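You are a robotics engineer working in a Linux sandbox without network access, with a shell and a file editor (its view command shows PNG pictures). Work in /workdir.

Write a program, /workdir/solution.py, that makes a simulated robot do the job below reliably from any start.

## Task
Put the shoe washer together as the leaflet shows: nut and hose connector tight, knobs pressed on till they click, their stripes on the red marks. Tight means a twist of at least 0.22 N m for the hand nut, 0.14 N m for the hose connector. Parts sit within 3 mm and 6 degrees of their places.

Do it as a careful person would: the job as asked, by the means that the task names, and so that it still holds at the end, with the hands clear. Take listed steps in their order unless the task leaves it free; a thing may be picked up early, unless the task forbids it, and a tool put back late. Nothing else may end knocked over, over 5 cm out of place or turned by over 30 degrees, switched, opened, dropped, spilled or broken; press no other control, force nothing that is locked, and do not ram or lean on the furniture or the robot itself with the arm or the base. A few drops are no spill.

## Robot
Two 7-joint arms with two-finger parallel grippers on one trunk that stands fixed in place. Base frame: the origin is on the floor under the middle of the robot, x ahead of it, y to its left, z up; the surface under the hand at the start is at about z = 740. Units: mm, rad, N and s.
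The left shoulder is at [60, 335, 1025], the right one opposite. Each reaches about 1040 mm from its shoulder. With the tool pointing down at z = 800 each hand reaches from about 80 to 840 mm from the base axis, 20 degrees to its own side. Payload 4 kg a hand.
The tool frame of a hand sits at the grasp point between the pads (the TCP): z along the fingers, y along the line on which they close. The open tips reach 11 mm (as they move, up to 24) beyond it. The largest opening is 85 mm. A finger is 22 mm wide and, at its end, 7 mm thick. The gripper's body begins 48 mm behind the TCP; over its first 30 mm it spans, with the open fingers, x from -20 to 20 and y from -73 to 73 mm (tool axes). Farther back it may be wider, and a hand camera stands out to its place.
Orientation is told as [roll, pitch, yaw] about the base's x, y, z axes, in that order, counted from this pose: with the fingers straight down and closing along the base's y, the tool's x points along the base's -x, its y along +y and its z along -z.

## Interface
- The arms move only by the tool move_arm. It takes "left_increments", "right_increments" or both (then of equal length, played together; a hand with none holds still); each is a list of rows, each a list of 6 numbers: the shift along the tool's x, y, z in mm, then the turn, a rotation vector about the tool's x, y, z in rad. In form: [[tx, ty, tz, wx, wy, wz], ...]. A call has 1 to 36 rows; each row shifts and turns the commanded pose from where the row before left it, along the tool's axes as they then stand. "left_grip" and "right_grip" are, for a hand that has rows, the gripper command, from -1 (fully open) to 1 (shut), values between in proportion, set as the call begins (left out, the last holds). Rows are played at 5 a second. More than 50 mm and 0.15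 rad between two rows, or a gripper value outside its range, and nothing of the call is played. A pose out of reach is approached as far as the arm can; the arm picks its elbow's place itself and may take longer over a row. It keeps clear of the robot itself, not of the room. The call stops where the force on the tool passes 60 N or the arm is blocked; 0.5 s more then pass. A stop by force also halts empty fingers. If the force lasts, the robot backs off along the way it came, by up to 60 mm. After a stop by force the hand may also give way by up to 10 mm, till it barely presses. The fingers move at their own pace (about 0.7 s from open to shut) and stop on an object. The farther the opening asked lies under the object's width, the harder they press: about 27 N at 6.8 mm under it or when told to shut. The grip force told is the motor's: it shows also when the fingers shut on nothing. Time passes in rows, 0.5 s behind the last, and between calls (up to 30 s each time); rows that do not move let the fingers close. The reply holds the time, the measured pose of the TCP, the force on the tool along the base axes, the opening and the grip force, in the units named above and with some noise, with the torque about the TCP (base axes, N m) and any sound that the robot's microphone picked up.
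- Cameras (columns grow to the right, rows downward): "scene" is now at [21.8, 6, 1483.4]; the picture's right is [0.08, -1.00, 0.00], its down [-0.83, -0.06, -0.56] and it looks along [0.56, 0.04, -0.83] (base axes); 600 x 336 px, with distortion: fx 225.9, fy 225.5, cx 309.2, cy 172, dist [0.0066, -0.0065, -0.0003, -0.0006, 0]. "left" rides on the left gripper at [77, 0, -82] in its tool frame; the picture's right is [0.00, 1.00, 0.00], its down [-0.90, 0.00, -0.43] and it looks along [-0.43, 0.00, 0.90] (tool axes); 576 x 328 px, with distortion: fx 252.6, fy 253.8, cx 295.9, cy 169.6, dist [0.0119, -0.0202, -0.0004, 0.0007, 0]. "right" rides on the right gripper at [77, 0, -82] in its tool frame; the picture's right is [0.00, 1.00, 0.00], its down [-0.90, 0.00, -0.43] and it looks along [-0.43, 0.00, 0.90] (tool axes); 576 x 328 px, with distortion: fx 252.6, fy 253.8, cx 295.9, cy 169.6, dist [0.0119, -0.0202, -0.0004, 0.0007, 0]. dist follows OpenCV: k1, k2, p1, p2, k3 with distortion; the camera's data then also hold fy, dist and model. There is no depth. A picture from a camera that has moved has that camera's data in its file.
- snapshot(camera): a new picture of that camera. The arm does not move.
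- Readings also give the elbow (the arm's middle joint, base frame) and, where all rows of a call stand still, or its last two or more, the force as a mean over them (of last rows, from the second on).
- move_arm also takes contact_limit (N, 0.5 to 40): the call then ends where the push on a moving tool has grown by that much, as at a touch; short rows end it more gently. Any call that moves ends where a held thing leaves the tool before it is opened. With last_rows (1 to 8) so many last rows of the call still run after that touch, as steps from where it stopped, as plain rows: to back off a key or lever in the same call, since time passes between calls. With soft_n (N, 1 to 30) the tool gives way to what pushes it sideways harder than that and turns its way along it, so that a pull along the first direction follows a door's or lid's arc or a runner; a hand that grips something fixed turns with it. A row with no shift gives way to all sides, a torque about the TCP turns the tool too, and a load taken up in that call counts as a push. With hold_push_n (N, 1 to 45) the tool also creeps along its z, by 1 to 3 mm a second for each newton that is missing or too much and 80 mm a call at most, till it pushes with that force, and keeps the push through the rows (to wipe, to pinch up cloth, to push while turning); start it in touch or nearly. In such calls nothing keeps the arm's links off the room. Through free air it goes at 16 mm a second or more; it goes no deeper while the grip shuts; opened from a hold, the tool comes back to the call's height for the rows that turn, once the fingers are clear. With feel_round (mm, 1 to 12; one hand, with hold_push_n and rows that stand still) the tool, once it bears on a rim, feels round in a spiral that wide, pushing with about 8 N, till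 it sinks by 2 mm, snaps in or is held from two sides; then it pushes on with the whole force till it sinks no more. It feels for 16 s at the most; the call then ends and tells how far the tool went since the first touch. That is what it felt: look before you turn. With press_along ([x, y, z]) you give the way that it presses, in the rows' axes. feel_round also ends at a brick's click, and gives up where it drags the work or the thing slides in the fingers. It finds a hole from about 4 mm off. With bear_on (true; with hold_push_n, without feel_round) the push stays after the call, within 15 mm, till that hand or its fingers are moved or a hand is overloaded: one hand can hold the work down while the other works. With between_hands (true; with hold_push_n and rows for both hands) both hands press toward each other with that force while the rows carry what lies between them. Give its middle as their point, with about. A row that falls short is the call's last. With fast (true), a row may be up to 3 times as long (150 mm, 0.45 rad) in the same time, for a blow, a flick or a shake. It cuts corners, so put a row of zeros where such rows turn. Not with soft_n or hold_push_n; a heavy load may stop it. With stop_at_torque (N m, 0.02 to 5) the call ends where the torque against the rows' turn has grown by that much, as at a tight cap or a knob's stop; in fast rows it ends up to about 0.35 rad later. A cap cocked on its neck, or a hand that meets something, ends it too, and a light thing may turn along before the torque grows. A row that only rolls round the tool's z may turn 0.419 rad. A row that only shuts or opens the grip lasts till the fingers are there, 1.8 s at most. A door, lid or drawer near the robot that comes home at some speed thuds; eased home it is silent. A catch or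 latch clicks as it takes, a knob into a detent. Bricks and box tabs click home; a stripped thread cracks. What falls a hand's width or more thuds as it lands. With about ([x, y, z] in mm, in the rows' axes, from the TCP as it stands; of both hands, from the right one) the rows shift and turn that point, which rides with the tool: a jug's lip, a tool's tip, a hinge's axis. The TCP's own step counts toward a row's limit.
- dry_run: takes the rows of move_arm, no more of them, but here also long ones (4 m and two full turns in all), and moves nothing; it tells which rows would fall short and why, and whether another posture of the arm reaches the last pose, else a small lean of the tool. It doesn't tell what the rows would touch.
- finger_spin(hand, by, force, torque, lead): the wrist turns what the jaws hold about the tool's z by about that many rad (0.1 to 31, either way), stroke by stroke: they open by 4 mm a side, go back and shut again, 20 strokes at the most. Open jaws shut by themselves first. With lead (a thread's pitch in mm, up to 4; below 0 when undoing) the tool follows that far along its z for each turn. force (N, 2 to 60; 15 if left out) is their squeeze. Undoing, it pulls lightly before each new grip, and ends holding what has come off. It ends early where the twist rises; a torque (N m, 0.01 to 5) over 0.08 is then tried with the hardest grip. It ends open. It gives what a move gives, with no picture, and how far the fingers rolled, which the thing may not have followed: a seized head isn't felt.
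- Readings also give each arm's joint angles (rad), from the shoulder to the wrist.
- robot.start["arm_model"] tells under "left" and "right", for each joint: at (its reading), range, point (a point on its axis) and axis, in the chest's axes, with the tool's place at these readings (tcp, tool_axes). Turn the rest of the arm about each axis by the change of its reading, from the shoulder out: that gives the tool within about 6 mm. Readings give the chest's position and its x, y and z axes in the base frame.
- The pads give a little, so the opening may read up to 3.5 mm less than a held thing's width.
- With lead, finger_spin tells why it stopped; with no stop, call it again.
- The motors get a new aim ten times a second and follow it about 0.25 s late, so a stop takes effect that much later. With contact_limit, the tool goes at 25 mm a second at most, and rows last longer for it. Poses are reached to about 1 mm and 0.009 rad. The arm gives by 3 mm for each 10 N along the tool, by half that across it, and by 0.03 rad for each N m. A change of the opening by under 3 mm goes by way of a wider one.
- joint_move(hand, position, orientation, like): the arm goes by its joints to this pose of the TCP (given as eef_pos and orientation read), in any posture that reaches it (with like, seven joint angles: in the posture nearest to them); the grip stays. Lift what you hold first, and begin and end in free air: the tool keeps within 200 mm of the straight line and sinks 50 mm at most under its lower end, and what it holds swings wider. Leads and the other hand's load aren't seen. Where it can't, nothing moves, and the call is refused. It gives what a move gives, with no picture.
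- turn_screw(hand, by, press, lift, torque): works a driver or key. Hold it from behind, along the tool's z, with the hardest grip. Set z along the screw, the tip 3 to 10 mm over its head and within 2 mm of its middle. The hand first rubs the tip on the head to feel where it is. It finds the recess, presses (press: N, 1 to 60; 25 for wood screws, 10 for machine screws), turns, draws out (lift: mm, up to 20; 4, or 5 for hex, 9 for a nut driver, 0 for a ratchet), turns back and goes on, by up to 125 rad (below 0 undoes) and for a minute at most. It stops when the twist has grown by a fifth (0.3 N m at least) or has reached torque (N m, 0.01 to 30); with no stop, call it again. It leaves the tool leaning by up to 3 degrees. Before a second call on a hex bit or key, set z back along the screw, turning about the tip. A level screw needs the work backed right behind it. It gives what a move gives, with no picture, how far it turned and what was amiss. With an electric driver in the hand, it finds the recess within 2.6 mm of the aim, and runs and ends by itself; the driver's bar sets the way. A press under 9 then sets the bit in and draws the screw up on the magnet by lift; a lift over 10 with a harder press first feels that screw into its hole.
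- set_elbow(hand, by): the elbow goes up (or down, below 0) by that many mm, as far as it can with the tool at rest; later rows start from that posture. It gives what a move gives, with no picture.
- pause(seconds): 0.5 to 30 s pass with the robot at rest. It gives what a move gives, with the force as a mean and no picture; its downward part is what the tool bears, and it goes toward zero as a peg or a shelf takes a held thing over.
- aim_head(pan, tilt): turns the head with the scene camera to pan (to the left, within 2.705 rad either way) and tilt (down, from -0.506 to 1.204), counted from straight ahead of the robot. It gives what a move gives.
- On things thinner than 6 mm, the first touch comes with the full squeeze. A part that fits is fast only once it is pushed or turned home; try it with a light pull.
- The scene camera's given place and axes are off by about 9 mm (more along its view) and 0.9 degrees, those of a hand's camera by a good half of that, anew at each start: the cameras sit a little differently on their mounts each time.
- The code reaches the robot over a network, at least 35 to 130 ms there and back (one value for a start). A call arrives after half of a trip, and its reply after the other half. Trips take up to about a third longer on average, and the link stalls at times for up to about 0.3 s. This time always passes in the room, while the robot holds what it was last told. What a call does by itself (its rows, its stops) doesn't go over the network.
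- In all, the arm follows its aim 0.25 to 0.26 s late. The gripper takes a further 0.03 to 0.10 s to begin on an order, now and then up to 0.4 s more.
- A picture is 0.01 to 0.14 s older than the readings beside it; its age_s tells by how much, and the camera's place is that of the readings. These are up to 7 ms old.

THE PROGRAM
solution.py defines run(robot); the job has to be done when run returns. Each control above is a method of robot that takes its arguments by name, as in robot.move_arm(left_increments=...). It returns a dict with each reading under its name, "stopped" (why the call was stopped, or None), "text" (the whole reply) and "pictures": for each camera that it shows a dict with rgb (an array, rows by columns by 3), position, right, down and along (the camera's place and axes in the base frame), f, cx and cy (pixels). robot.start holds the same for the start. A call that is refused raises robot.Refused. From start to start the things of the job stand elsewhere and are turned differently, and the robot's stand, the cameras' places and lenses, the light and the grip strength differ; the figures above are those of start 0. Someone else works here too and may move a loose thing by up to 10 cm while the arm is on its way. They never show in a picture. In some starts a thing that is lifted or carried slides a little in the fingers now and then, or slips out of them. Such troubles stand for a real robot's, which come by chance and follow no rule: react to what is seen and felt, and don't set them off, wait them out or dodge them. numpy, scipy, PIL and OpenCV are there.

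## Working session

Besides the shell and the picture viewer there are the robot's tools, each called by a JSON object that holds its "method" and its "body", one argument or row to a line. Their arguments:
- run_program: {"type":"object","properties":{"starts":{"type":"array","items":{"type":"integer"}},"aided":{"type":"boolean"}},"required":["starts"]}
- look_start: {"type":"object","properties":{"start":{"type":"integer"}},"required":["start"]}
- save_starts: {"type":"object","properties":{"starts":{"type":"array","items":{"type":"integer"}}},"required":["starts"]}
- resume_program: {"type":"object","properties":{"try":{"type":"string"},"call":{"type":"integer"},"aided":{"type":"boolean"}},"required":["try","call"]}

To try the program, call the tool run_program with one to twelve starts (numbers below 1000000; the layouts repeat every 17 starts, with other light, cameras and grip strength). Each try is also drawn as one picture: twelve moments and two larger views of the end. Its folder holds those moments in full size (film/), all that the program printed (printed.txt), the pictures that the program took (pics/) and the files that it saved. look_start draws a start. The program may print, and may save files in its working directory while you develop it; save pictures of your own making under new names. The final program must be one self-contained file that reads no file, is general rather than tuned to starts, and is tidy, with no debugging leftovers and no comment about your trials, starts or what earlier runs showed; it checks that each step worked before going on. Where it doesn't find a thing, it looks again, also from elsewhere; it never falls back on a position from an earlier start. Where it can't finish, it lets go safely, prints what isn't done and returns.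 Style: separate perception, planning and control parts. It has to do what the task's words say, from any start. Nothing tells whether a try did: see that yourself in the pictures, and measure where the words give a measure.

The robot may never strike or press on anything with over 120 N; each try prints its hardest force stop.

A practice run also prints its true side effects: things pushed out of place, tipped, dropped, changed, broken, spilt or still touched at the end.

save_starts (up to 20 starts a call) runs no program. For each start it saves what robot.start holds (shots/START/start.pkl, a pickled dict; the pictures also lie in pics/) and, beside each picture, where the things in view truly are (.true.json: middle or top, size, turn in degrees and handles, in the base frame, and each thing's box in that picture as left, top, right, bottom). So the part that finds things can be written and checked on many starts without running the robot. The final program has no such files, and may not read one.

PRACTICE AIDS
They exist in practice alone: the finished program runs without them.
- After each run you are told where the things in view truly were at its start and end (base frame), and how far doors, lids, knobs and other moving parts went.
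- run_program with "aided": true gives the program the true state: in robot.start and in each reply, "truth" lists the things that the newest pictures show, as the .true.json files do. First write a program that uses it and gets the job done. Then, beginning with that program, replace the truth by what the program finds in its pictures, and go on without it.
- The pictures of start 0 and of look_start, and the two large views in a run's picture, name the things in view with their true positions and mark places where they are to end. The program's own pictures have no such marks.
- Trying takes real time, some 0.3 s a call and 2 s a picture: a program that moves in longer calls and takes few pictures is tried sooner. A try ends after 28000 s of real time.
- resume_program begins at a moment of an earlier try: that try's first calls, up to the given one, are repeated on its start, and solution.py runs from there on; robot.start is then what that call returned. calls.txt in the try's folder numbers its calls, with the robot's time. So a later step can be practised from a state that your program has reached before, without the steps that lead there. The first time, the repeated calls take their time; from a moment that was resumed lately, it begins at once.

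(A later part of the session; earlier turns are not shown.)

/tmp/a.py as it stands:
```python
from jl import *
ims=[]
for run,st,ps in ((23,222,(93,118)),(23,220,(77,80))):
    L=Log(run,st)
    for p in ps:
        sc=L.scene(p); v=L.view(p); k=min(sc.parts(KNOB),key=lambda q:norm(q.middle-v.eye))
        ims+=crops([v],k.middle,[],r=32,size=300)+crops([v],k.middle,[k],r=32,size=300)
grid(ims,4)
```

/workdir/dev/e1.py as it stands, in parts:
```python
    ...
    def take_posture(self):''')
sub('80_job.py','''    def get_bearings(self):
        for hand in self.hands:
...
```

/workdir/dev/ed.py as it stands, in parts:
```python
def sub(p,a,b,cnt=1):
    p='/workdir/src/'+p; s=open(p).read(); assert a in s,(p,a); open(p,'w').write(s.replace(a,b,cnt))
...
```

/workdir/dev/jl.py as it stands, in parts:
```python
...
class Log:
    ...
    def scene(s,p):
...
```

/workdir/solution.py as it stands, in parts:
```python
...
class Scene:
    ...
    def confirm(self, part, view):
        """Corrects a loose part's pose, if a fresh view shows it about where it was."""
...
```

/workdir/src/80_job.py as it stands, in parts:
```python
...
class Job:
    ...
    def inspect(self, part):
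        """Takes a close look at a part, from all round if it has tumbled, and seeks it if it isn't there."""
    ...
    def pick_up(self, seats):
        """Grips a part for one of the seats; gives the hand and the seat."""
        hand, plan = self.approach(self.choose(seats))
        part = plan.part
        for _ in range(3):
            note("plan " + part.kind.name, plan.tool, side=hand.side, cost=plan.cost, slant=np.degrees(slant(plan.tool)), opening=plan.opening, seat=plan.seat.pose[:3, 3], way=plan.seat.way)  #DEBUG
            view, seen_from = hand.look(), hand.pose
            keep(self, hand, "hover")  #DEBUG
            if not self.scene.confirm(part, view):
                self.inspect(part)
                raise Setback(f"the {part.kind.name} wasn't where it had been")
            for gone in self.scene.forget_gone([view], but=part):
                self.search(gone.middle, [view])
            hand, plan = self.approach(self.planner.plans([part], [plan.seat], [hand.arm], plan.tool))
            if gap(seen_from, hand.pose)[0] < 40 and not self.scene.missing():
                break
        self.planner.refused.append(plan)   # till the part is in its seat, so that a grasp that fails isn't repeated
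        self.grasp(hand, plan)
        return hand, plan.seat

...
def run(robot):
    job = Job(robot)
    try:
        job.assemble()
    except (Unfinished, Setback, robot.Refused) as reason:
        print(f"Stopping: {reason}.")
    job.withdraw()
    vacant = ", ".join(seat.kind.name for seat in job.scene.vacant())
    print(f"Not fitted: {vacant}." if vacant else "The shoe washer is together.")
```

View /workdir/v/a.png

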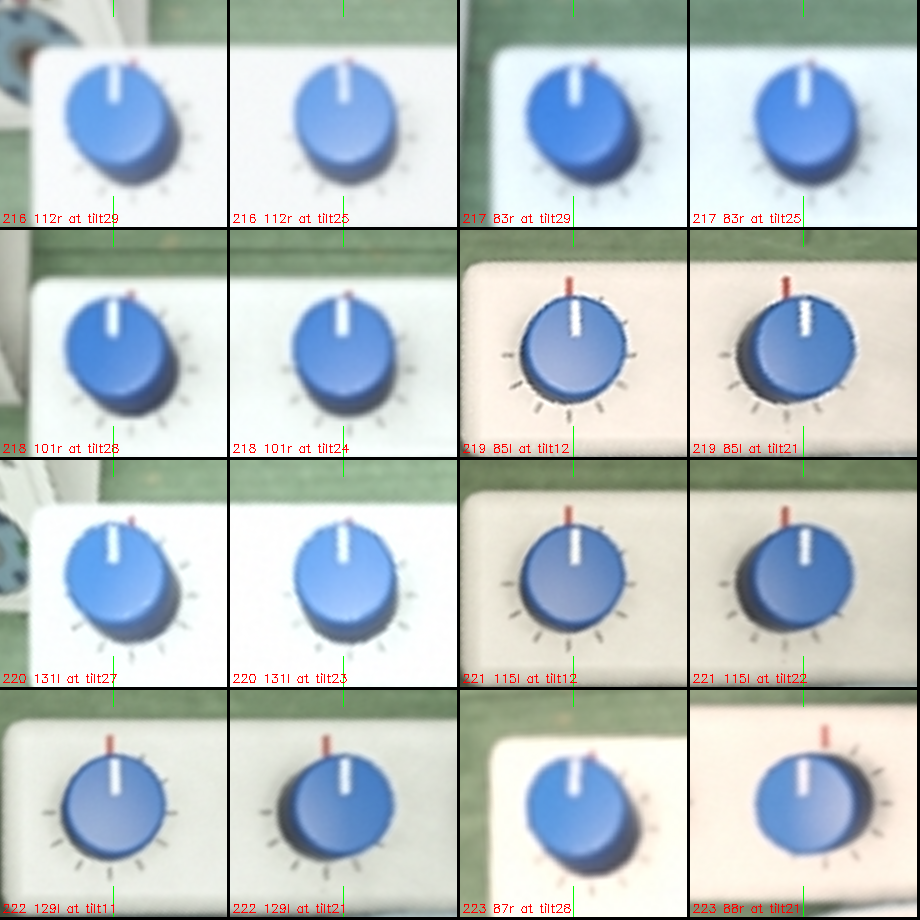

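```bash
cd /workdir/dev; export OMP_NUM_THREADS=1 OPENBLAS_NUM_THREADS=1; cp /tmp/a.py k3.py; python3 k3.py; cat ../src/30_vision.py
```

```text
# ======================================================================================
# Perception: pictures, colours and model fitting
# ======================================================================================

CAMERA_ON_TOOL = frame((77, 0, -82), turn(y=-deg(25.5))[:3, :3] @ np.array([[0, -1, 0], [1, 0, 0], [0, 0, 1]]))
TABLE_TINT = np.array([-0.15, -0.24])
# Hue range (degrees) and the saturations from which a colour begins to count and counts in full,
# in the plane of log(red / green) and log(blue / green).
HUES = {"blue": (92, 176, 0.13, 0.23), "green": (192, 252, 0.42, 0.6), "red": (-24, 2, 0.5, 0.8),
        "pink": (-14, 32, 0.15, 0.3), "orange": (-68, -38, 0.45, 0.7), "yellow": (-92, -74, 0.4, 0.65),
        "brass": (-92, -66, 0.4, 0.65), "wood": (-70, -40, 0.1, 0.22), "pale": (125, 175, 0.06, 0.14),
        "deep blue": (105, 139, 0.24, 0.4)}
# Colours without a hue: the brightness, counted from the table's, at which they begin to count and count in full.
SHADES = {"black": (0.2, -0.3), "bristle": (-1.1, -0.7), "grey": (-0.3, 0.2), "white": (0.0, 0.4), "print": (0.0, 0.4)}
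TELLING = (*HUES, *SHADES, "table")


@dataclass
class Camera:
    """What has been learnt about a camera: how it really sits, its colour cast and its exposure."""
    mount: np.ndarray = field(default_factory=lambda: np.eye(4))
    cast: np.ndarray = field(default_factory=lambda: np.zeros(2))
    level: float = 4.5      # log brightness of the table

    def balance(self, views):
        """Takes cast and exposure from the table, whose green is the commonest tint of its sort."""
        steep = [view.rays(view.grid)[:, 2].reshape(view.grid.shape[:2]) < -0.75 for view in views]
        tints = np.vstack([view.tint[1::3, 1::3][chosen] for view, chosen in zip(views, steep)])
        lights = np.concatenate([view.light[1::3, 1::3][chosen] for view, chosen in zip(views, steep)])
        tint = TABLE_TINT
        for width in (0.1, 0.08, 0.06, 0.05, 0.05):
            weights = np.exp(-(norm(tints - tint) / width) ** 2) * (lights > 3.5) + 1e-12
            tint = weights @ tints / weights.sum()
        self.cast, self.level = tint - TABLE_TINT, weights @ lights / weights.sum()
        for view in views:
            view.rated.clear()


class View:
    """One picture, with the means to go between its pixels and the room."""

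    def __init__(self, picture, camera, tool, screens=()):
        self.rgb, self.camera, self.screens = np.asarray(picture["rgb"], np.float32), camera, list(screens)
        axes = np.array([picture[name] for name in ("right", "down", "along")], float).T
        # The camera's place is taken from the tool's reading, since the moves are made by that.
        self.told = frame((tool @ CAMERA_ON_TOOL)[:3, 3], Rotation.from_matrix(axes).as_matrix())
        self.focus = np.array([picture["f"], picture.get("fy", picture["f"])])
        self.centre = np.array([picture["cx"], picture["cy"]])
        self.lens = np.array(picture.get("dist", np.zeros(5)), float)
        self.size = np.array(self.rgb.shape[1::-1])
        self.grid = np.stack(np.meshgrid(*(np.arange(1, size, 3, dtype=np.int16) for size in self.size)), -1)
        logs = np.log(cv2.GaussianBlur(self.rgb, (0, 0), 0.6) + 6)
        self.tint, self.light, self.rated = logs[..., ::2] - logs[..., 1:2], logs.mean(2), {}

    @property
    def pose(self):
        return self.told @ self.camera.mount

    @property
    def eye(self):
        return self.pose[:3, 3]

    def pixels(self, local):
        """Pixels of points given in the camera's frame; points behind it land far outside."""
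        depth = np.maximum(local[..., 2], 1e-3)
        x, y = np.clip(local[..., 0] / depth, -9, 9), np.clip(local[..., 1] / depth, -9, 9)
        k1, k2, p1, p2, k3, fx, fy, cx, cy = np.r_[self.lens, self.focus, self.centre].tolist()
        square = np.minimum(x * x + y * y, 2.5)
        radial = 1 + square * (k1 + square * (k2 + square * k3)) + 2 * (p1 * y + p2 * x)
        return np.stack([(x * radial + p2 * square) * fx + cx, (y * radial + p1 * square) * fy + cy], -1)

    def project(self, points):
        return self.pixels(apply(inverse(self.pose), points))

    def rays(self, pixels):
        matrix = np.array([[self.focus[0], 0, self.centre[0]], [0, self.focus[1], self.centre[1]], [0, 0, 1]])
        flat = cv2.undistortPoints(np.array(pixels, float).reshape(-1, 1, 2), matrix, self.lens)[:, 0]
        return unit(np.c_[flat, np.ones(len(flat))]) @ self.pose[:3, :3].T

    def holds(self, pixels, border=1.0):
        return np.all((pixels >= border) & (pixels <= self.size - 1 - border), axis=-1)

    def sees(self, points, others=()):
        """Which points lie in the picture with nothing known in front of them."""
        offsets = points - self.eye
        free = first_hit([*self.screens, *others], self.eye, unit(offsets)) > norm(offsets) - 2
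        return free & self.holds(self.project(points))

    def evidence(self, colour):
        """How much each pixel looks like one of the telling colours, from 0 to 1."""
        if colour not in self.rated:
            self.rated[colour] = np.rint(255 * self._rate(colour)).astype(np.uint8)
        return self.rated[colour] * np.float32(1 / 255)

    def _rate(self, colour):
        tint, light = self.tint - self.camera.cast, self.light - self.camera.level
        if colour in HUES:
            low, high, faint, full = HUES[colour]
            off = abs(wrap(np.degrees(np.arctan2(tint[..., 1], tint[..., 0])) - (low + high) / 2, 360))
            return ramp(off - (high - low) / 2, 7, 0) * ramp(norm(tint), faint, full)
        if colour in SHADES:
            return ramp(norm(tint - (0, -0.02)), 0.19, 0.11) * ramp(light, *SHADES[colour])
        return ramp(norm(tint - TABLE_TINT), 0.14, 0.08)


def sample(image, pixels):
    """Bicubic values of an image at a table of pixels."""
    table = np.ascontiguousarray(pixels, np.float32)
    return cv2.remap(image, table[..., 0], table[..., 1], cv2.INTER_CUBIC, borderMode=cv2.BORDER_REPLICATE)


class Edges:
    """The edges of a body that a view should show, and where the picture really has them."""

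    def __init__(self, view, body, others=(), spacing=3.0):
        self.view = view
        eye = apply(inverse(body.pose), view.eye)
        found = [solid.edge_points(eye, spacing * norm(solid.middle - eye) / view.focus[0]) for solid in body.solids]
        local, along = (np.vstack(part) for part in zip(*found))
        points, along = apply(body.pose, local), along @ body.pose[:3, :3].T
        pixels = view.project(points)
        tangent = view.project(points + along) - pixels
        distance = norm(points - view.eye)
        keep = view.holds(pixels, 3) & (norm(tangent) * distance > 0.1 * view.focus[0])
        self.local, self.pixels, self.tangent = local[keep], pixels[keep], unit(tangent[keep])
        self.normal = self.tangent[:, ::-1] * (1, -1)
        self.count = 0
        if keep.any():
            self._keep_real(body, [*view.screens, *others], distance[keep])

    def _keep_real(self, body, others, distance):
        """Keeps the edges in sight at which the colour or the slope of the surface changes."""
        flanks = np.vstack([self.pixels + offset * self.normal for offset in (-0.4, 0.4)])
        rays = self.view.rays(flanks)
        depth, index, normals = (part.reshape(2, len(distance), *part.shape[1:])
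                                 for part in body.cast(self.view.eye, rays))
        wider = self.view.rays(np.vstack([self.pixels + offset * self.normal for offset in (-2, 2)]))
        screened = first_hit(others, self.view.eye, wider).reshape(2, -1).min(0) < distance + 2
        colours = np.array([solid.colour for solid in body.solids] + [""])[index]
        differs = (colours[0] != colours[1]) | (dot(normals[0], normals[1]) < 0.75)
        keep = differs & ~screened & (depth.min(0) > distance - 3) & (depth.min(0) < distance + 12)
        self.local, self.pixels = self.local[keep], self.pixels[keep]
        self.tangent, self.normal = self.tangent[keep], self.normal[keep]
        self.colours, self.rise = colours[:, keep], (normals[1, keep, 2] - normals[0, keep, 2])
        self.count = int(keep.sum())

    def _slopes(self, image, steps, chosen=slice(None)):
        """Change of an image across each edge, at the given distances from it."""
        across = self.pixels[chosen, None] + self.normal[chosen, None] * steps[:, None]
        half, side = self.normal[chosen, None] * 0.7, self.tangent[chosen, None] * 0.8
        return sum(sample(image, across + half + offset) - sample(image, across - half + offset)
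                   for offset in (-side, side)) / 2

    def _expected_change(self, steps):
        """How well the picture changes as the colours on both sides, or light from above, demand."""
        response = np.zeros((self.count, len(steps)))
        telling = np.zeros(self.count, bool)
        differs = self.colours[0] != self.colours[1]
        for colour in np.unique(self.colours):
            sign = (self.colours[1] == colour) * 1.0 - (self.colours[0] == colour)
            chosen = differs & (sign != 0)
            if chosen.any() and colour in TELLING:
                image = self.view.evidence(colour)
                image = (image + self.view.evidence("deep blue")) / 2 if colour == "blue" else image
                response[chosen] += sign[chosen, None] * self._slopes(image, steps, chosen)
                telling |= chosen
        shaded = ~telling & (abs(self.rise) > 0.6) & np.all(self.colours != "", axis=0)
        if shaded.any():
            response[shaded] = 1.5 * np.sign(self.rise[shaded, None]) * self._slopes(self.view.light, steps, shaded)
        return response

    def measure(self, reach):
        """Finds each edge within `reach` pixels: by colour if that is far, else by contrast."""
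        steps = np.arange(-reach, reach + 0.01, 0.25 if reach <= 2 else 0.5)
        if reach <= 2:
            response = norm(self._slopes(self.view.rgb, steps)) / 60
        else:
            response = self._expected_change(steps)
        before, middle, after = response[:, :-2], response[:, 1:-1], response[:, 2:]
        peaks = np.where((middle > before) & (middle >= after), np.minimum(middle, 0.8), 0)
        best = np.argmax(peaks * np.exp(-(steps[1:-1] / reach) ** 2), axis=1)
        rows = np.arange(self.count)
        before, middle, after = before[rows, best], middle[rows, best], after[rows, best]
        between = np.clip((after - before) / np.maximum(2 * (2 * middle - before - after), 1e-6), -0.5, 0.5)
        self.found = self.pixels + self.normal * (steps[best + 1] + between * (steps[1] - steps[0]))[:, None]
        self.weight = ramp(peaks[rows, best], 0.06, 0.4)

    def misses(self, camera_from_body):
        return dot(self.view.pixels(apply(camera_from_body, self.local)) - self.found, self.normal)


def solve(misses, weights, spreads, drift, scale):
    """Robust least squares over small steps, each of which has a prior spread about `-drift`."""
    spreads, step = np.asarray(spreads, float), np.zeros(len(spreads))
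    current = misses(step)
    jacobian = np.array([(misses(probe) - current) * 100 for probe in np.diag(spreads) / 100]).T
    for _ in range(5):
        weight = weights / (1 + ((current + jacobian @ step) / scale) ** 2) / max(scale, 0.7) ** 2
        normal = jacobian.T @ (weight[:, None] * jacobian) + np.eye(len(spreads))
        step = -np.linalg.solve(normal, jacobian.T @ (weight * current) + drift / spreads)
    return step * spreads, np.sqrt(np.diag(np.linalg.inv(normal))) * spreads


@dataclass
class Fit:
    pose: np.ndarray
    share: float        # of the expected edges, the share that lies where the pose puts it
    doubt: np.ndarray   # standard deviation of the pose's six numbers


def fit_edges(views, body, spreads, reaches=(6, 3, 2, 1.5), others=(), pivot=None, cameras=(), spacing=3.0):
    """Moves a body till its edges lie on those in the views.

    `spreads` tell how far it may shift and turn in the axes of `pivot` (by default the room's axes
    at the body).  The mounts of `cameras` are corrected along with it.
    """
    if pivot is None:
        pivot = frame(body.pose[:3, 3])
    spreads = np.r_[spreads, np.tile([6, 6, 6, 0.015, 0.015, 0.015], len(cameras))]
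    pose, drift, doubt, share = body.pose, np.zeros(len(spreads)), spreads, 0.0

    def moved(step):
        return pivot @ nudge(step) @ inverse(pivot) @ pose

    def misses(step):
        mounts = {id(camera): nudge(step[6 * number:]) for number, camera in enumerate(cameras, 1)}
        at, eyes = moved(step), [group.view.pose @ mounts.get(id(group.view.camera), np.eye(4)) for group in groups]
        return np.concatenate([group.misses(inverse(eye) @ at) for group, eye in zip(groups, eyes)])

    for reach in reaches:
        groups = [Edges(view, Body(body.solids, pose), others, spacing) for view in views]
        groups = [group for group in groups if group.count]
        if not groups:
            return Fit(pose, 0.0, spreads[:6])
        for group in groups:
            group.measure(reach)
        weights = np.concatenate([group.weight for group in groups])
        step, doubt = solve(misses, weights, spreads, drift, max(0.4, reach / 4))
        share = float(np.mean((abs(misses(step)) < max(0.9, reach / 3)) & (weights > 0.15)))
        pose, drift = moved(step), drift + step
        for number, camera in enumerate(cameras, 1):
            camera.mount = camera.mount @ nudge(step[6 * number:])
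    return Fit(pose, share, doubt[:6])
```

View /workdir/v/a.png

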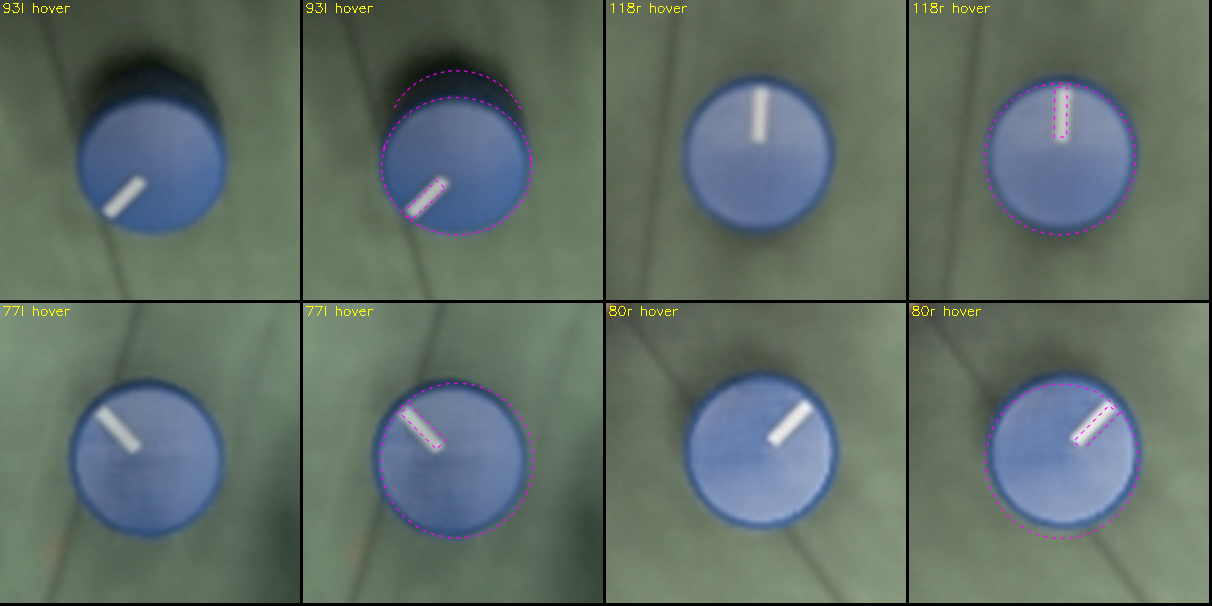

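```bash
cd /workdir/dev; cat > e_.py <<'EOF'
from ed import *
sub('80_job.py','''            if not self.scene.confirm(part, view):
                self.inspect(part)
''','''            if not self.scene.confirm(part, view):
                if part.views:      # it has had a close look already, so it may just show badly from this side
                    self.planner.refused.append(plan)
                self.inspect(part)
''')
sub('80_job.py','''    print(f"Not fitted: {vacant}." if vacant''','''    print("=" * 2000)  #DEBUG
    print(f"Not fitted: {vacant}." if vacant''')
EOF
python3 e_.py; cd ..; python3 build.py; python3 -m py_compile solution.py; cp -r src src_026
```

```text
(no output)
```

{"method": "run_program", "body": {
  "starts": [224,225,226,227,228,229,230,231,232]
}}

```text
start 224: the program ran to its end; ended at 2336 s after 1363 calls; force stops 0; side effects: none; picture: runs/026_start224/film.png
truly, at the start (base frame, mm): shoe washer middle [570.0, -56.0, 863.0], turned -92.0 degrees; wall brush middle [433.0, 490.0, 825.0], turned 4.0 degrees; wall brush middle [585.0, 432.0, 825.0], turned 13.0 degrees; lint filter middle [494.0, 434.0, 825.0], turned -80.0 degrees; wall brush middle [780.0, 385.0, 788.0], turned 38.0 degrees; wall brush middle [453.0, -382.0, 825.0], turned 102.0 degrees; wall brush middle [640.0, -527.0, 825.0], turned 68.0 degrees; lint filter middle [642.0, -391.0, 825.0], turned 58.0 degrees; wall brush middle [632.0, -287.0, 825.0], turned -85.0 degrees; wash disc middle [454.0, 203.0, 755.0], turned -94.0 degrees; black brush ring middle [552.0, -293.0, 755.0], turned -92.0 degrees; spindle spacer middle [843.0, 77.0, 748.0], turned -74.0 degrees; orange brush ring middle [767.0, -316.0, 755.0],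 turned 47.0 degrees; spindle spacer middle [579.0, 219.0, 748.0], turned -139.0 degrees; yellow brush ring middle [424.0, -297.0, 755.0], turned -92.0 degrees; soap cup middle [789.0, -418.0, 758.0], turned -26.0 degrees
truly, at the end (base frame, mm): shoe washer middle [569.0, -56.0, 863.0], turned -92.0 degrees; wall brush middle [632.0, 33.0, 910.0], turned -46.0 degrees; wall brush middle [626.0, -149.0, 910.0], turned -136.0 degrees; lint filter middle [570.0, 417.0, 751.0], turned -92.0 degrees; wall brush middle [667.0, -59.0, 910.0], turned -92.0 degrees; wall brush middle [408.0, -52.0, 910.0], turned 88.0 degrees; wall brush middle [443.0, -144.0, 910.0], turned 133.0 degrees; lint filter middle [534.0, -189.0, 910.0], turned 178.0 degrees; wall brush middle [449.0, 39.0, 910.0], turned 43.0 degrees; wash disc middle [538.0, -55.0, 819.0], turned -92.0 degrees; black brush ring middle [538.0, -55.0, 849.0], turned -2.0 degrees; orange brush ring middle [538.0, -55.0, 895.0], turned 88.0 degrees; yellow brush ring middle [538.0, -55.0, 941.0], turned -93.0 degrees; soap cup middle [727.0, -94.0, 993.0], turned -2.0 degrees; hand nut middle [538.0, -55.0, 967.0], turned -10.0 degrees; hose connector middle [591.0, -225.0, 752.0], turned -130.0 degrees
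erlap=0.57 views=2.90 error=[-3.31 0.14 0.32 -4.35]
t2325 r3461 c1363 p241 seated knob  share=0.91 overlap=0.84 views=3.00 error=[-0.51 0.48 0.42 -0.32]
t2325 r3462 c1363 p241 seated knob  share=0.93 overlap=0.85 views=3.00 error=[-0.42 0.26 0.62 -0.94]
t2325 r3462 c1363 p241 seated soap cup  share=0.99 overlap=0.51 views=3.00 error=[1.09 0.38 -0.01 -0.12]
t2325 r3463 c1363 p241 seated hose connector  share=0.13 overlap=0.06 views=3.00 error=[-0.64 0.02 -0.56 -0.20]
=========================================================================================================================================================================================================================================================================================================================================================================================================================================================================================================================================================================================================================================================================================================================================================================================================================================================================================================================================================================================================================================================================================================================================================================================================================================================================================================================================================================================================================================================================================================================================================================================================================================================================================================================================================================================================================================================================================================================================================================================================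=======================================================================
Not fitted: hose connector.

start 225: the program ran to its end; ended at 1621 s after 866 calls; force stops 0; side effects: none; picture: runs/026_start225/film.png
truly, at the start (base frame, mm): shoe washer middle [471.0, 10.0, 863.0], turned -92.0 degrees; wall brush middle [576.0, 498.0, 825.0], turned 163.0 degrees; wall brush middle [483.0, 254.0, 756.0], turned -17.0 degrees; lint filter middle [499.0, 498.0, 825.0], turned -119.0 degrees; wall brush middle [577.0, 257.0, 755.0], turned 24.0 degrees; wall brush middle [315.0, -397.0, 835.0], turned -92.0 degrees; wall brush middle [754.0, -348.0, 825.0], turned 29.0 degrees; lint filter middle [310.0, -477.0, 825.0], turned -153.0 degrees; wall brush middle [677.0, -222.0, 755.0], turned 180.0 degrees; wash disc middle [342.0, 265.0, 755.0], turned -90.0 degrees; black brush ring middle [448.0, -278.0, 755.0], turned -97.0 degrees; spindle spacer middle [304.0, 510.0, 748.0], turned 179.0 degrees; orange brush ring middle [561.0, -258.0, 755.0], turned -90.0 degrees; spindle spacer middle [434.0, 231.0, 748.0], turned -66.0 degrees; yellow brush ring middle [326.0, -224.0, 755.0], turned -95.0 degrees; soap cup middle [761.0, -174.0, 758.0], turned 48.0 degrees
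truly, at the end (base frame, mm): shoe washer middle [471.0, 10.0, 863.0], turned -92.0 degrees; wall brush middle [352.0, 106.0, 910.0], turned 43.0 degrees; wall brush middle [534.0, 99.0, 910.0], turned -47.0 degrees; lint filter middle [445.0, 145.0, 910.0], turned -2.0 degrees; wall brush middle [527.0, -83.0, 910.0], turned -137.0 degrees; wall brush middle [311.0, 16.0, 910.0], turned 88.0 degrees; wall brush middle [344.0, -76.0, 910.0], turned 133.0 degrees; lint filter middle [434.0, -123.0, 910.0], turned 178.0 degrees; wall brush middle [568.0, 6.0, 910.0], turned -92.0 degrees; wash disc middle [440.0, 11.0, 819.0], turned -93.0 degrees; black brush ring middle [440.0, 11.0, 849.0], turned -93.0 degrees; orange brush ring middle [440.0, 11.0, 895.0], turned -93.0 degrees; yellow brush ring middle [439.0, 12.0, 941.0], turned -93.0 degrees; soap cup middle [628.0, -28.0, 993.0], turned -2.0 degrees; hand nut middle [440.0, 11.0, 967.0], turned -128.0 degrees; hose connector middle [626.0, -95.0, 992.0], turned 117.0 degrees
78 overlap=0.91 views=2.47 error=[0.61 -0.50 0.78 -0.24]
t1611 r2792 c866 p111 seated knob  share=0.88 overlap=0.88 views=2.51 error=[0.07 -0.71 0.36 0.07]
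t1611 r2793 c866 p111 seated knob  share=0.95 overlap=0.87 views=3.00 error=[-0.16 -0.23 0.41 -3.85]
t1611 r2793 c866 p111 seated soap cup  share=0.99 overlap=0.70 views=3.00 error=[0.77 -0.32 0.14 -0.08]
t1611 r2793 c866 p111 seated hose connector  share=0.94 overlap=0.69 views=3.00 error=[0.73 -0.10 0.53 0.93]
================================================================================================================================================================================================================================================================================================================================================================================================================================================================================================================================================================================================================================================================================================================================================================================================================================================================================================================================================================================================================================================================================================================================================================================================================================================================================================================================================================================================================================================================================================================================================================================================================================================================================================================================================================================================================================================================================================================================================================================================================================================================================
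The shoe washer is together.

start 226: the program ran to its end; ended at 1670 s after 912 calls; force stops 0; side effects: none; picture: runs/026_start226/film.png
truly, at the start (base frame, mm): shoe washer middle [436.0, 1.0, 863.0], turned -86.0 degrees; wall brush middle [532.0, 419.0, 835.0], turned 86.0 degrees; wall brush middle [416.0, 633.0, 755.0], turned -144.0 degrees; lint filter middle [581.0, 364.0, 825.0], turned 168.0 degrees; wall brush middle [432.0, 531.0, 756.0], turned -149.0 degrees; wall brush middle [263.0, -474.0, 825.0], turned -144.0 degrees; wall brush middle [684.0, -340.0, 825.0], turned 143.0 degrees; lint filter middle [484.0, -475.0, 825.0], turned -48.0 degrees; wall brush middle [600.0, -399.0, 825.0], turned 12.0 degrees; wash disc middle [337.0, 280.0, 755.0], turned -83.0 degrees; black brush ring middle [395.0, -248.0, 755.0], turned -14.0 degrees; spindle spacer middle [484.0, 271.0, 748.0], turned 145.0 degrees; orange brush ring middle [529.0, -244.0, 755.0], turned -95.0 degrees; spindle spacer middle [456.0, 332.0, 748.0], turned -12.0 degrees; yellow brush ring middle [255.0, -232.0, 755.0], turned -86.0 degrees; soap cup middle [582.0, -338.0, 758.0], turned 64.0 degrees
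truly, at the end (base frame, mm): shoe washer middle [436.0, 1.0, 863.0], turned -86.0 degrees; wall brush middle [491.0, 96.0, 910.0], turned -41.0 degrees; wall brush middle [534.0, 8.0, 910.0], turned -86.0 degrees; lint filter middle [396.0, 133.0, 910.0], turned 4.0 degrees; wall brush middle [502.0, -86.0, 910.0], turned -131.0 degrees; wall brush middle [276.0, -9.0, 910.0], turned 94.0 degrees; wall brush middle [308.0, 85.0, 910.0], turned 49.0 degrees; lint filter middle [414.0, -135.0, 910.0], turned -176.0 degrees; wall brush middle [320.0, -99.0, 910.0], turned 139.0 degrees; wash disc middle [405.0, -1.0, 819.0], turned -176.0 degrees; black brush ring middle [405.0, -1.0, 849.0], turned 4.0 degrees; orange brush ring middle [405.0, -1.0, 895.0], turned -86.0 degrees; yellow brush ring middle [405.0, -1.0, 941.0], turned -88.0 degrees; soap cup middle [597.0, -22.0, 993.0], turned -176.0 degrees; hand nut middle [405.0, -1.0, 967.0], turned -49.0 degrees; hose connector middle [601.0, -89.0, 992.0], turned -56.0 degrees
 overlap=0.86 views=2.87 error=[-0.04 -0.59 1.34 6.17]
t1660 r2786 c908 p119 seated knob  share=0.86 overlap=0.92 views=2.00 error=[-0.07 -0.30 0.04 0.47]
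t1660 r2787 c908 p119 seated knob  share=0.86 overlap=0.88 views=2.72 error=[-0.01 -0.09 0.14 -1.12]
t1660 r2788 c908 p119 seated soap cup  share=0.97 overlap=0.79 views=2.90 error=[0.23 -0.05 -0.26 0.37]
t1660 r2788 c908 p119 seated hose connector  share=0.94 overlap=0.72 views=3.00 error=[0.07 -0.02 0.09 -1.58]
================================================================================================================================================================================================================================================================================================================================================================================================================================================================================================================================================================================================================================================================================================================================================================================================================================================================================================================================================================================================================================================================================================================================================================================================================================================================================================================================================================================================================================================================================================================================================================================================================================================================================================================================================================================================================================================================================================================================================================================================================================================================================
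The shoe washer is together.

start 227: the program ran to its end; ended at 1303 s after 715 calls; force stops 0; side effects: none; picture: runs/026_start227/film.png
truly, at the start (base frame, mm): shoe washer middle [432.0, 0.0, 863.0], turned -90.0 degrees; wall brush middle [316.0, 516.0, 825.0], turned 38.0 degrees; wall brush middle [611.0, 375.0, 825.0], turned -40.0 degrees; lint filter middle [386.0, 525.0, 825.0], turned -42.0 degrees; wall brush middle [583.0, 202.0, 825.0], turned 104.0 degrees; wall brush middle [367.0, -332.0, 825.0], turned -113.0 degrees; wall brush middle [680.0, -299.0, 825.0], turned 16.0 degrees; lint filter middle [740.0, -131.0, 825.0], turned 91.0 degrees; wall brush middle [396.0, -471.0, 825.0], turned 157.0 degrees; wash disc middle [297.0, 272.0, 755.0], turned -75.0 degrees; black brush ring middle [405.0, -228.0, 755.0], turned 103.0 degrees; spindle spacer middle [474.0, 218.0, 748.0], turned -23.0 degrees; orange brush ring middle [543.0, -287.0, 755.0], turned -124.0 degrees; spindle spacer middle [608.0, 480.0, 748.0], turned 87.0 degrees; yellow brush ring middle [269.0, -237.0, 755.0], turned 84.0 degrees; soap cup middle [270.0, -333.0, 758.0], turned -70.0 degrees
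truly, at the end (base frame, mm): shoe washer middle [431.0, 0.0, 863.0], turned -90.0 degrees; wall brush middle [492.0, 91.0, 910.0], turned -45.0 degrees; wall brush middle [529.0, 0.0, 910.0], turned -90.0 degrees; lint filter middle [400.0, 134.0, 910.0], turned 0.0 degrees; wall brush middle [309.0, 92.0, 910.0], turned 45.0 degrees; wall brush middle [271.0, 0.0, 910.0], turned 90.0 degrees; wall brush middle [309.0, -91.0, 910.0], turned 135.0 degrees; lint filter middle [399.0, -134.0, 910.0], turned -180.0 degrees; wall brush middle [491.0, -91.0, 910.0], turned -135.0 degrees; wash disc middle [400.0, 0.0, 819.0], turned -91.0 degrees; black brush ring middle [400.0, 0.0, 849.0], turned 90.0 degrees; orange brush ring middle [400.0, 0.0, 895.0], turned -90.0 degrees; yellow brush ring middle [400.0, 0.0, 941.0], turned 89.0 degrees; soap cup middle [590.0, -33.0, 993.0], turned 0.0 degrees; hand nut middle [400.0, 0.0, 967.0], turned 6.0 degrees; hose connector middle [590.0, -100.0, 992.0], turned -13.0 degrees
overlap=0.91 views=2.87 error=[0.51 -0.13 -0.00 1.65]
t1292 r2079 c715 p83 seated knob  share=0.97 overlap=0.88 views=3.00 error=[0.09 -0.33 -0.22 -1.07]
t1292 r2080 c715 p83 seated knob  share=0.94 overlap=0.87 views=3.00 error=[0.12 -0.06 -0.43 -1.34]
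t1292 r2080 c715 p83 seated soap cup  share=0.97 overlap=0.68 views=3.00 error=[-0.05 -0.25 -0.69 -0.17]
t1292 r2080 c715 p83 seated hose connector  share=0.84 overlap=0.57 views=3.00 error=[-0.23 -0.04 -0.31 -0.12]
================================================================================================================================================================================================================================================================================================================================================================================================================================================================================================================================================================================================================================================================================================================================================================================================================================================================================================================================================================================================================================================================================================================================================================================================================================================================================================================================================================================================================================================================================================================================================================================================================================================================================================================================================================================================================================================================================================================================================================================================================================================================================
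The shoe washer is together.

start 228: the program ran to its end; ended at 1342 s after 718 calls; force stops 0; side effects: none; picture: runs/026_start228/film.png
truly, at the start (base frame, mm): shoe washer middle [399.0, -14.0, 863.0], turned -89.0 degrees; wall brush middle [600.0, 437.0, 825.0], turned 124.0 degrees; wall brush middle [480.0, 247.0, 825.0], turned 61.0 degrees; lint filter middle [591.0, 369.0, 825.0], turned -66.0 degrees; wall brush middle [497.0, 513.0, 825.0], turned -164.0 degrees; wall brush middle [236.0, -474.0, 825.0], turned 26.0 degrees; wall brush middle [436.0, -566.0, 756.0], turned 177.0 degrees; lint filter middle [686.0, -294.0, 825.0], turned -33.0 degrees; wall brush middle [506.0, -473.0, 825.0], turned 2.0 degrees; wash disc middle [356.0, 265.0, 755.0], turned -96.0 degrees; black brush ring middle [399.0, -247.0, 755.0], turned -91.0 degrees; spindle spacer middle [583.0, 252.0, 748.0], turned -57.0 degrees; orange brush ring middle [539.0, -262.0, 755.0], turned -72.0 degrees; spindle spacer middle [699.0, 141.0, 748.0], turned 139.0 degrees; yellow brush ring middle [275.0, -251.0, 755.0], turned 88.0 degrees; soap cup middle [274.0, -340.0, 758.0], turned -66.0 degrees
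truly, at the end (base frame, mm): shoe washer middle [399.0, -14.0, 863.0], turned -89.0 degrees; wall brush middle [274.0, 75.0, 910.0], turned 46.0 degrees; wall brush middle [457.0, 79.0, 910.0], turned -44.0 degrees; lint filter middle [365.0, 120.0, 910.0], turned 1.0 degrees; wall brush middle [238.0, -16.0, 910.0], turned 91.0 degrees; wall brush middle [460.0, -104.0, 910.0], turned -134.0 degrees; wall brush middle [496.0, -12.0, 910.0], turned -89.0 degrees; lint filter middle [370.0, -148.0, 910.0], turned -179.0 degrees; wall brush middle [278.0, -108.0, 910.0], turned 136.0 degrees; wash disc middle [367.0, -14.0, 819.0], turned -89.0 degrees; black brush ring middle [367.0, -14.0, 849.0], turned -93.0 degrees; orange brush ring middle [367.0, -14.0, 895.0], turned -89.0 degrees; yellow brush ring middle [367.0, -14.0, 941.0], turned 92.0 degrees; soap cup middle [557.0, -44.0, 993.0], turned 1.0 degrees; hand nut middle [367.0, -14.0, 967.0], turned -171.0 degrees; hose connector middle [559.0, -111.0, 992.0], turned -22.0 degrees
=0.62 overlap=0.91 views=2.95 error=[-0.10 -0.90 0.10 3.84]
t1333 r2415 c718 p89 seated knob  share=0.96 overlap=0.87 views=3.00 error=[-0.17 0.17 0.11 -0.28]
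t1333 r2416 c718 p89 seated knob  share=0.91 overlap=0.87 views=3.00 error=[-0.15 0.23 0.15 -0.10]
t1333 r2416 c718 p89 seated soap cup  share=0.97 overlap=0.66 views=2.95 error=[0.90 0.81 0.08 -0.27]
t1333 r2416 c718 p89 seated hose connector  share=0.98 overlap=0.61 views=1.92 error=[-0.04 0.64 -0.36 -0.06]
================================================================================================================================================================================================================================================================================================================================================================================================================================================================================================================================================================================================================================================================================================================================================================================================================================================================================================================================================================================================================================================================================================================================================================================================================================================================================================================================================================================================================================================================================================================================================================================================================================================================================================================================================================================================================================================================================================================================================================================================================================================================================
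The shoe washer is together.

start 229: the program ran to its end; ended at 1523 s after 806 calls; force stops 0; side effects: none; picture: runs/026_start229/film.png
truly, at the start (base frame, mm): shoe washer middle [533.0, 107.0, 863.0], turned -87.0 degrees; wall brush middle [485.0, 572.0, 825.0], turned -19.0 degrees; wall brush middle [524.0, 364.0, 825.0], turned 163.0 degrees; lint filter middle [719.0, 591.0, 825.0], turned -68.0 degrees; wall brush middle [351.0, 607.0, 825.0], turned -148.0 degrees; wall brush middle [497.0, -468.0, 755.0], turned -46.0 degrees; wall brush middle [424.0, -377.0, 825.0], turned -72.0 degrees; lint filter middle [614.0, -246.0, 825.0], turned -68.0 degrees; wall brush middle [551.0, -171.0, 764.0], turned -8.0 degrees; wash disc middle [402.0, 377.0, 755.0], turned -92.0 degrees; black brush ring middle [494.0, -130.0, 755.0], turned -92.0 degrees; spindle spacer middle [578.0, 421.0, 748.0], turned 7.0 degrees; orange brush ring middle [754.0, -319.0, 755.0], turned -161.0 degrees; spindle spacer middle [576.0, 617.0, 748.0], turned 58.0 degrees; yellow brush ring middle [360.0, -126.0, 755.0], turned -85.0 degrees; soap cup middle [670.0, -129.0, 758.0], turned -45.0 degrees
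truly, at the end (base frame, mm): shoe washer middle [533.0, 107.0, 863.0], turned -87.0 degrees; wall brush middle [588.0, 201.0, 910.0], turned -42.0 degrees; wall brush middle [372.0, 98.0, 910.0], turned 94.0 degrees; lint filter middle [494.0, 239.0, 910.0], turned 3.0 degrees; wall brush middle [405.0, 192.0, 910.0], turned 48.0 degrees; wall brush middle [597.0, 19.0, 910.0], turned -132.0 degrees; wall brush middle [415.0, 9.0, 910.0], turned 138.0 degrees; lint filter middle [508.0, -29.0, 910.0], turned -177.0 degrees; wall brush middle [630.0, 111.0, 910.0], turned -87.0 degrees; wash disc middle [501.0, 105.0, 819.0], turned -87.0 degrees; black brush ring middle [501.0, 105.0, 849.0], turned -86.0 degrees; orange brush ring middle [501.0, 105.0, 895.0], turned -87.0 degrees; yellow brush ring middle [501.0, 105.0, 941.0], turned -88.0 degrees; soap cup middle [692.0, 83.0, 993.0], turned -87.0 degrees; hand nut middle [501.0, 105.0, 967.0], turned 135.0 degrees; hose connector middle [696.0, 15.0, 992.0], turned -146.0 degrees
76 overlap=0.89 views=2.52 error=[0.79 -1.08 0.81 -0.23]
t1514 r2297 c806 p104 seated knob  share=0.86 overlap=0.89 views=2.99 error=[0.10 -0.51 0.30 -2.45]
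t1514 r2298 c806 p104 seated knob  share=0.92 overlap=0.88 views=3.00 error=[0.27 -0.31 0.00 0.35]
t1514 r2298 c806 p104 seated soap cup  share=0.98 overlap=0.67 views=2.99 error=[-0.31 -0.03 -0.55 0.16]
t1514 r2299 c806 p104 seated hose connector  share=0.88 overlap=0.66 views=3.00 error=[0.02 -0.09 0.18 0.70]
================================================================================================================================================================================================================================================================================================================================================================================================================================================================================================================================================================================================================================================================================================================================================================================================================================================================================================================================================================================================================================================================================================================================================================================================================================================================================================================================================================================================================================================================================================================================================================================================================================================================================================================================================================================================================================================================================================================================================================================================================================================================================
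The shoe washer is together.

start 230: the program ran to its end; ended at 1344 s after 724 calls; force stops 0; side effects: none; picture: runs/026_start230/film.png
truly, at the start (base frame, mm): shoe washer middle [467.0, 2.0, 863.0], turned 90.0 degrees; wall brush middle [409.0, 509.0, 825.0], turned 79.0 degrees; wall brush middle [613.0, 196.0, 825.0], turned -7.0 degrees; lint filter middle [515.0, 426.0, 835.0], turned -4.0 degrees; wall brush middle [555.0, 537.0, 825.0], turned 50.0 degrees; wall brush middle [269.0, -386.0, 825.0], turned -6.0 degrees; wall brush middle [633.0, -387.0, 825.0], turned 63.0 degrees; lint filter middle [560.0, -196.0, 825.0], turned -89.0 degrees; wall brush middle [561.0, -469.0, 825.0], turned 124.0 degrees; wash disc middle [344.0, 265.0, 755.0], turned -90.0 degrees; black brush ring middle [448.0, -243.0, 755.0], turned -81.0 degrees; spindle spacer middle [491.0, 247.0, 748.0], turned 64.0 degrees; orange brush ring middle [657.0, -294.0, 755.0], turned -2.0 degrees; spindle spacer middle [453.0, 316.0, 748.0], turned -106.0 degrees; yellow brush ring middle [313.0, -220.0, 755.0], turned -91.0 degrees; soap cup middle [418.0, -340.0, 758.0], turned 108.0 degrees
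truly, at the end (base frame, mm): shoe washer middle [467.0, 2.0, 863.0], turned 90.0 degrees; wall brush middle [590.0, 93.0, 910.0], turned -45.0 degrees; wall brush middle [369.0, 3.0, 910.0], turned 90.0 degrees; lint filter middle [498.0, 137.0, 910.0], turned 0.0 degrees; wall brush middle [406.0, 94.0, 910.0], turned 45.0 degrees; wall brush middle [628.0, 2.0, 910.0], turned -90.0 degrees; wall brush middle [407.0, -88.0, 910.0], turned 136.0 degrees; lint filter middle [498.0, -132.0, 910.0], turned 180.0 degrees; wall brush middle [590.0, -90.0, 910.0], turned -135.0 degrees; wash disc middle [498.0, 3.0, 819.0], turned -90.0 degrees; black brush ring middle [498.0, 3.0, 849.0], turned -90.0 degrees; orange brush ring middle [498.0, 2.0, 895.0], turned 0.0 degrees; yellow brush ring middle [498.0, 2.0, 941.0], turned -2.0 degrees; soap cup middle [308.0, 35.0, 993.0], turned 180.0 degrees; hand nut middle [498.0, 2.0, 967.0], turned -108.0 degrees; hose connector middle [308.0, 103.0, 992.0], turned 114.0 degrees
e=0.69 overlap=0.89 views=2.80 error=[0.55 0.48 -0.05 -2.07]
t1335 r2353 c724 p88 seated knob  share=0.92 overlap=0.89 views=3.00 error=[-0.03 -0.24 0.64 0.20]
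t1335 r2354 c724 p88 seated knob  share=0.85 overlap=0.91 views=3.00 error=[0.03 0.10 0.16 -1.06]
t1335 r2354 c724 p88 seated soap cup  share=0.95 overlap=0.81 views=2.69 error=[0.34 0.55 -0.36 -0.26]
t1335 r2354 c724 p88 seated hose connector  share=0.86 overlap=0.71 views=2.00 error=[-0.05 0.32 0.27 -0.41]
================================================================================================================================================================================================================================================================================================================================================================================================================================================================================================================================================================================================================================================================================================================================================================================================================================================================================================================================================================================================================================================================================================================================================================================================================================================================================================================================================================================================================================================================================================================================================================================================================================================================================================================================================================================================================================================================================================================================================================================================================================================================================
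The shoe washer is together.

start 231: the program ran to its end; ended at 1484 s after 791 calls; force stops 0; side effects: none; picture: runs/026_start231/film.png
truly, at the start (base frame, mm): shoe washer middle [456.0, -34.0, 863.0], turned -89.0 degrees; wall brush middle [499.0, 466.0, 825.0], turned 175.0 degrees; wall brush middle [478.0, 282.0, 825.0], turned -17.0 degrees; lint filter middle [565.0, 414.0, 825.0], turned -65.0 degrees; wall brush middle [575.0, 288.0, 825.0], turned -110.0 degrees; wall brush middle [276.0, -604.0, 756.0], turned -1.0 degrees; wall brush middle [684.0, -328.0, 825.0], turned -10.0 degrees; lint filter middle [363.0, -527.0, 825.0], turned -6.0 degrees; wall brush middle [618.0, -412.0, 825.0], turned 99.0 degrees; wash disc middle [312.0, 236.0, 755.0], turned -92.0 degrees; black brush ring middle [380.0, -297.0, 755.0], turned -85.0 degrees; spindle spacer middle [461.0, 205.0, 748.0], turned -121.0 degrees; orange brush ring middle [559.0, -308.0, 755.0], turned 39.0 degrees; spindle spacer middle [311.0, 464.0, 748.0], turned 26.0 degrees; yellow brush ring middle [254.0, -256.0, 755.0], turned -90.0 degrees; soap cup middle [445.0, -383.0, 758.0], turned -95.0 degrees
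truly, at the end (base frame, mm): shoe washer middle [456.0, -34.0, 863.0], turned -89.0 degrees; wall brush middle [553.0, -33.0, 910.0], turned -90.0 degrees; wall brush middle [332.0, 57.0, 910.0], turned 45.0 degrees; lint filter middle [424.0, 99.0, 910.0], turned 0.0 degrees; wall brush middle [516.0, 58.0, 910.0], turned -45.0 degrees; wall brush middle [296.0, -36.0, 910.0], turned 90.0 degrees; wall brush middle [516.0, -125.0, 910.0], turned -134.0 degrees; lint filter middle [425.0, -168.0, 910.0], turned -179.0 degrees; wall brush middle [334.0, -126.0, 910.0], turned 136.0 degrees; wash disc middle [425.0, -35.0, 819.0], turned -90.0 degrees; black brush ring middle [425.0, -35.0, 849.0], turned -90.0 degrees; orange brush ring middle [425.0, -35.0, 895.0], turned 0.0 degrees; yellow brush ring middle [425.0, -35.0, 941.0], turned -89.0 degrees; soap cup middle [615.0, -66.0, 993.0], turned 1.0 degrees; hand nut middle [425.0, -34.0, 967.0], turned -36.0 degrees; hose connector middle [616.0, -133.0, 992.0], turned -12.0 degrees
=0.69 overlap=0.70 views=2.96 error=[-1.39 -1.15 0.96 -2.35]
t1473 r2376 c785 p93 seated knob  share=0.94 overlap=0.92 views=3.00 error=[0.22 -0.08 0.10 -0.33]
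t1473 r2377 c785 p93 seated knob  share=0.97 overlap=0.91 views=3.00 error=[0.22 -0.07 0.28 -0.01]
t1473 r2377 c785 p93 seated soap cup  share=0.97 overlap=0.82 views=2.99 error=[-0.10 0.33 0.06 0.11]
t1473 r2377 c785 p93 seated hose connector  share=0.91 overlap=0.70 views=3.00 error=[0.23 -0.08 0.45 -1.31]
================================================================================================================================================================================================================================================================================================================================================================================================================================================================================================================================================================================================================================================================================================================================================================================================================================================================================================================================================================================================================================================================================================================================================================================================================================================================================================================================================================================================================================================================================================================================================================================================================================================================================================================================================================================================================================================================================================================================================================================================================================================================================
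The shoe washer is together.

start 232: the program ran to its end; ended at 1601 s after 872 calls; force stops 0; side effects: none; picture: runs/026_start232/film.png
truly, at the start (base frame, mm): shoe washer middle [585.0, 164.0, 863.0], turned -89.0 degrees; wall brush middle [438.0, 804.0, 756.0], turned 14.0 degrees; wall brush middle [538.0, 685.0, 755.0], turned 149.0 degrees; lint filter middle [763.0, 516.0, 825.0], turned 0.0 degrees; wall brush middle [626.0, 456.0, 825.0], turned 59.0 degrees; wall brush middle [574.0, -200.0, 825.0], turned 67.0 degrees; wall brush middle [467.0, -161.0, 825.0], turned -170.0 degrees; lint filter middle [432.0, -317.0, 825.0], turned 178.0 degrees; wall brush middle [748.0, -195.0, 825.0], turned 72.0 degrees; wash disc middle [500.0, 421.0, 755.0], turned -87.0 degrees; black brush ring middle [542.0, -67.0, 755.0], turned -80.0 degrees; spindle spacer middle [775.0, 438.0, 748.0], turned -176.0 degrees; orange brush ring middle [679.0, -77.0, 755.0], turned 1.0 degrees; spindle spacer middle [692.0, 405.0, 748.0], turned -8.0 degrees; yellow brush ring middle [422.0, -75.0, 755.0], turned -100.0 degrees; soap cup middle [891.0, -49.0, 758.0], turned 162.0 degrees
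truly, at the end (base frame, mm): shoe washer middle [585.0, 164.0, 863.0], turned -89.0 degrees; wall brush middle [645.0, 73.0, 910.0], turned -134.0 degrees; wall brush middle [682.0, 165.0, 910.0], turned -89.0 degrees; lint filter middle [552.0, 297.0, 910.0], turned 0.0 degrees; wall brush middle [461.0, 254.0, 910.0], turned 46.0 degrees; wall brush middle [463.0, 71.0, 910.0], turned 135.0 degrees; wall brush middle [644.0, 256.0, 910.0], turned -44.0 degrees; lint filter middle [555.0, 29.0, 910.0], turned -179.0 degrees; wall brush middle [424.0, 161.0, 910.0], turned 91.0 degrees; wash disc middle [553.0, 163.0, 819.0], turned -89.0 degrees; black brush ring middle [554.0, 163.0, 849.0], turned -89.0 degrees; orange brush ring middle [553.0, 163.0, 895.0], turned 1.0 degrees; yellow brush ring middle [553.0, 163.0, 941.0], turned -91.0 degrees; soap cup middle [744.0, 132.0, 993.0], turned -179.0 degrees; hand nut middle [553.0, 163.0, 967.0], turned 85.0 degrees; hose connector middle [744.0, 66.0, 992.0], turned -159.0 degrees
 overlap=0.67 views=2.96 error=[1.29 -1.27 0.05 4.22]
t1592 r2401 c872 p115 seated knob  share=0.90 overlap=0.87 views=3.00 error=[0.27 -0.10 -0.19 1.18]
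t1592 r2402 c872 p115 seated knob  share=0.85 overlap=0.87 views=3.00 error=[0.17 0.09 -0.32 -0.18]
t1592 r2402 c872 p115 seated soap cup  share=0.86 overlap=0.72 views=2.99 error=[-0.16 -0.11 -0.69 -0.10]
t1592 r2403 c872 p115 seated hose connector  share=0.79 overlap=0.62 views=3.00 error=[-0.24 0.32 -0.42 1.45]
================================================================================================================================================================================================================================================================================================================================================================================================================================================================================================================================================================================================================================================================================================================================================================================================================================================================================================================================================================================================================================================================================================================================================================================================================================================================================================================================================================================================================================================================================================================================================================================================================================================================================================================================================================================================================================================================================================================================================================================================================================================================================
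The shoe washer is together.
```

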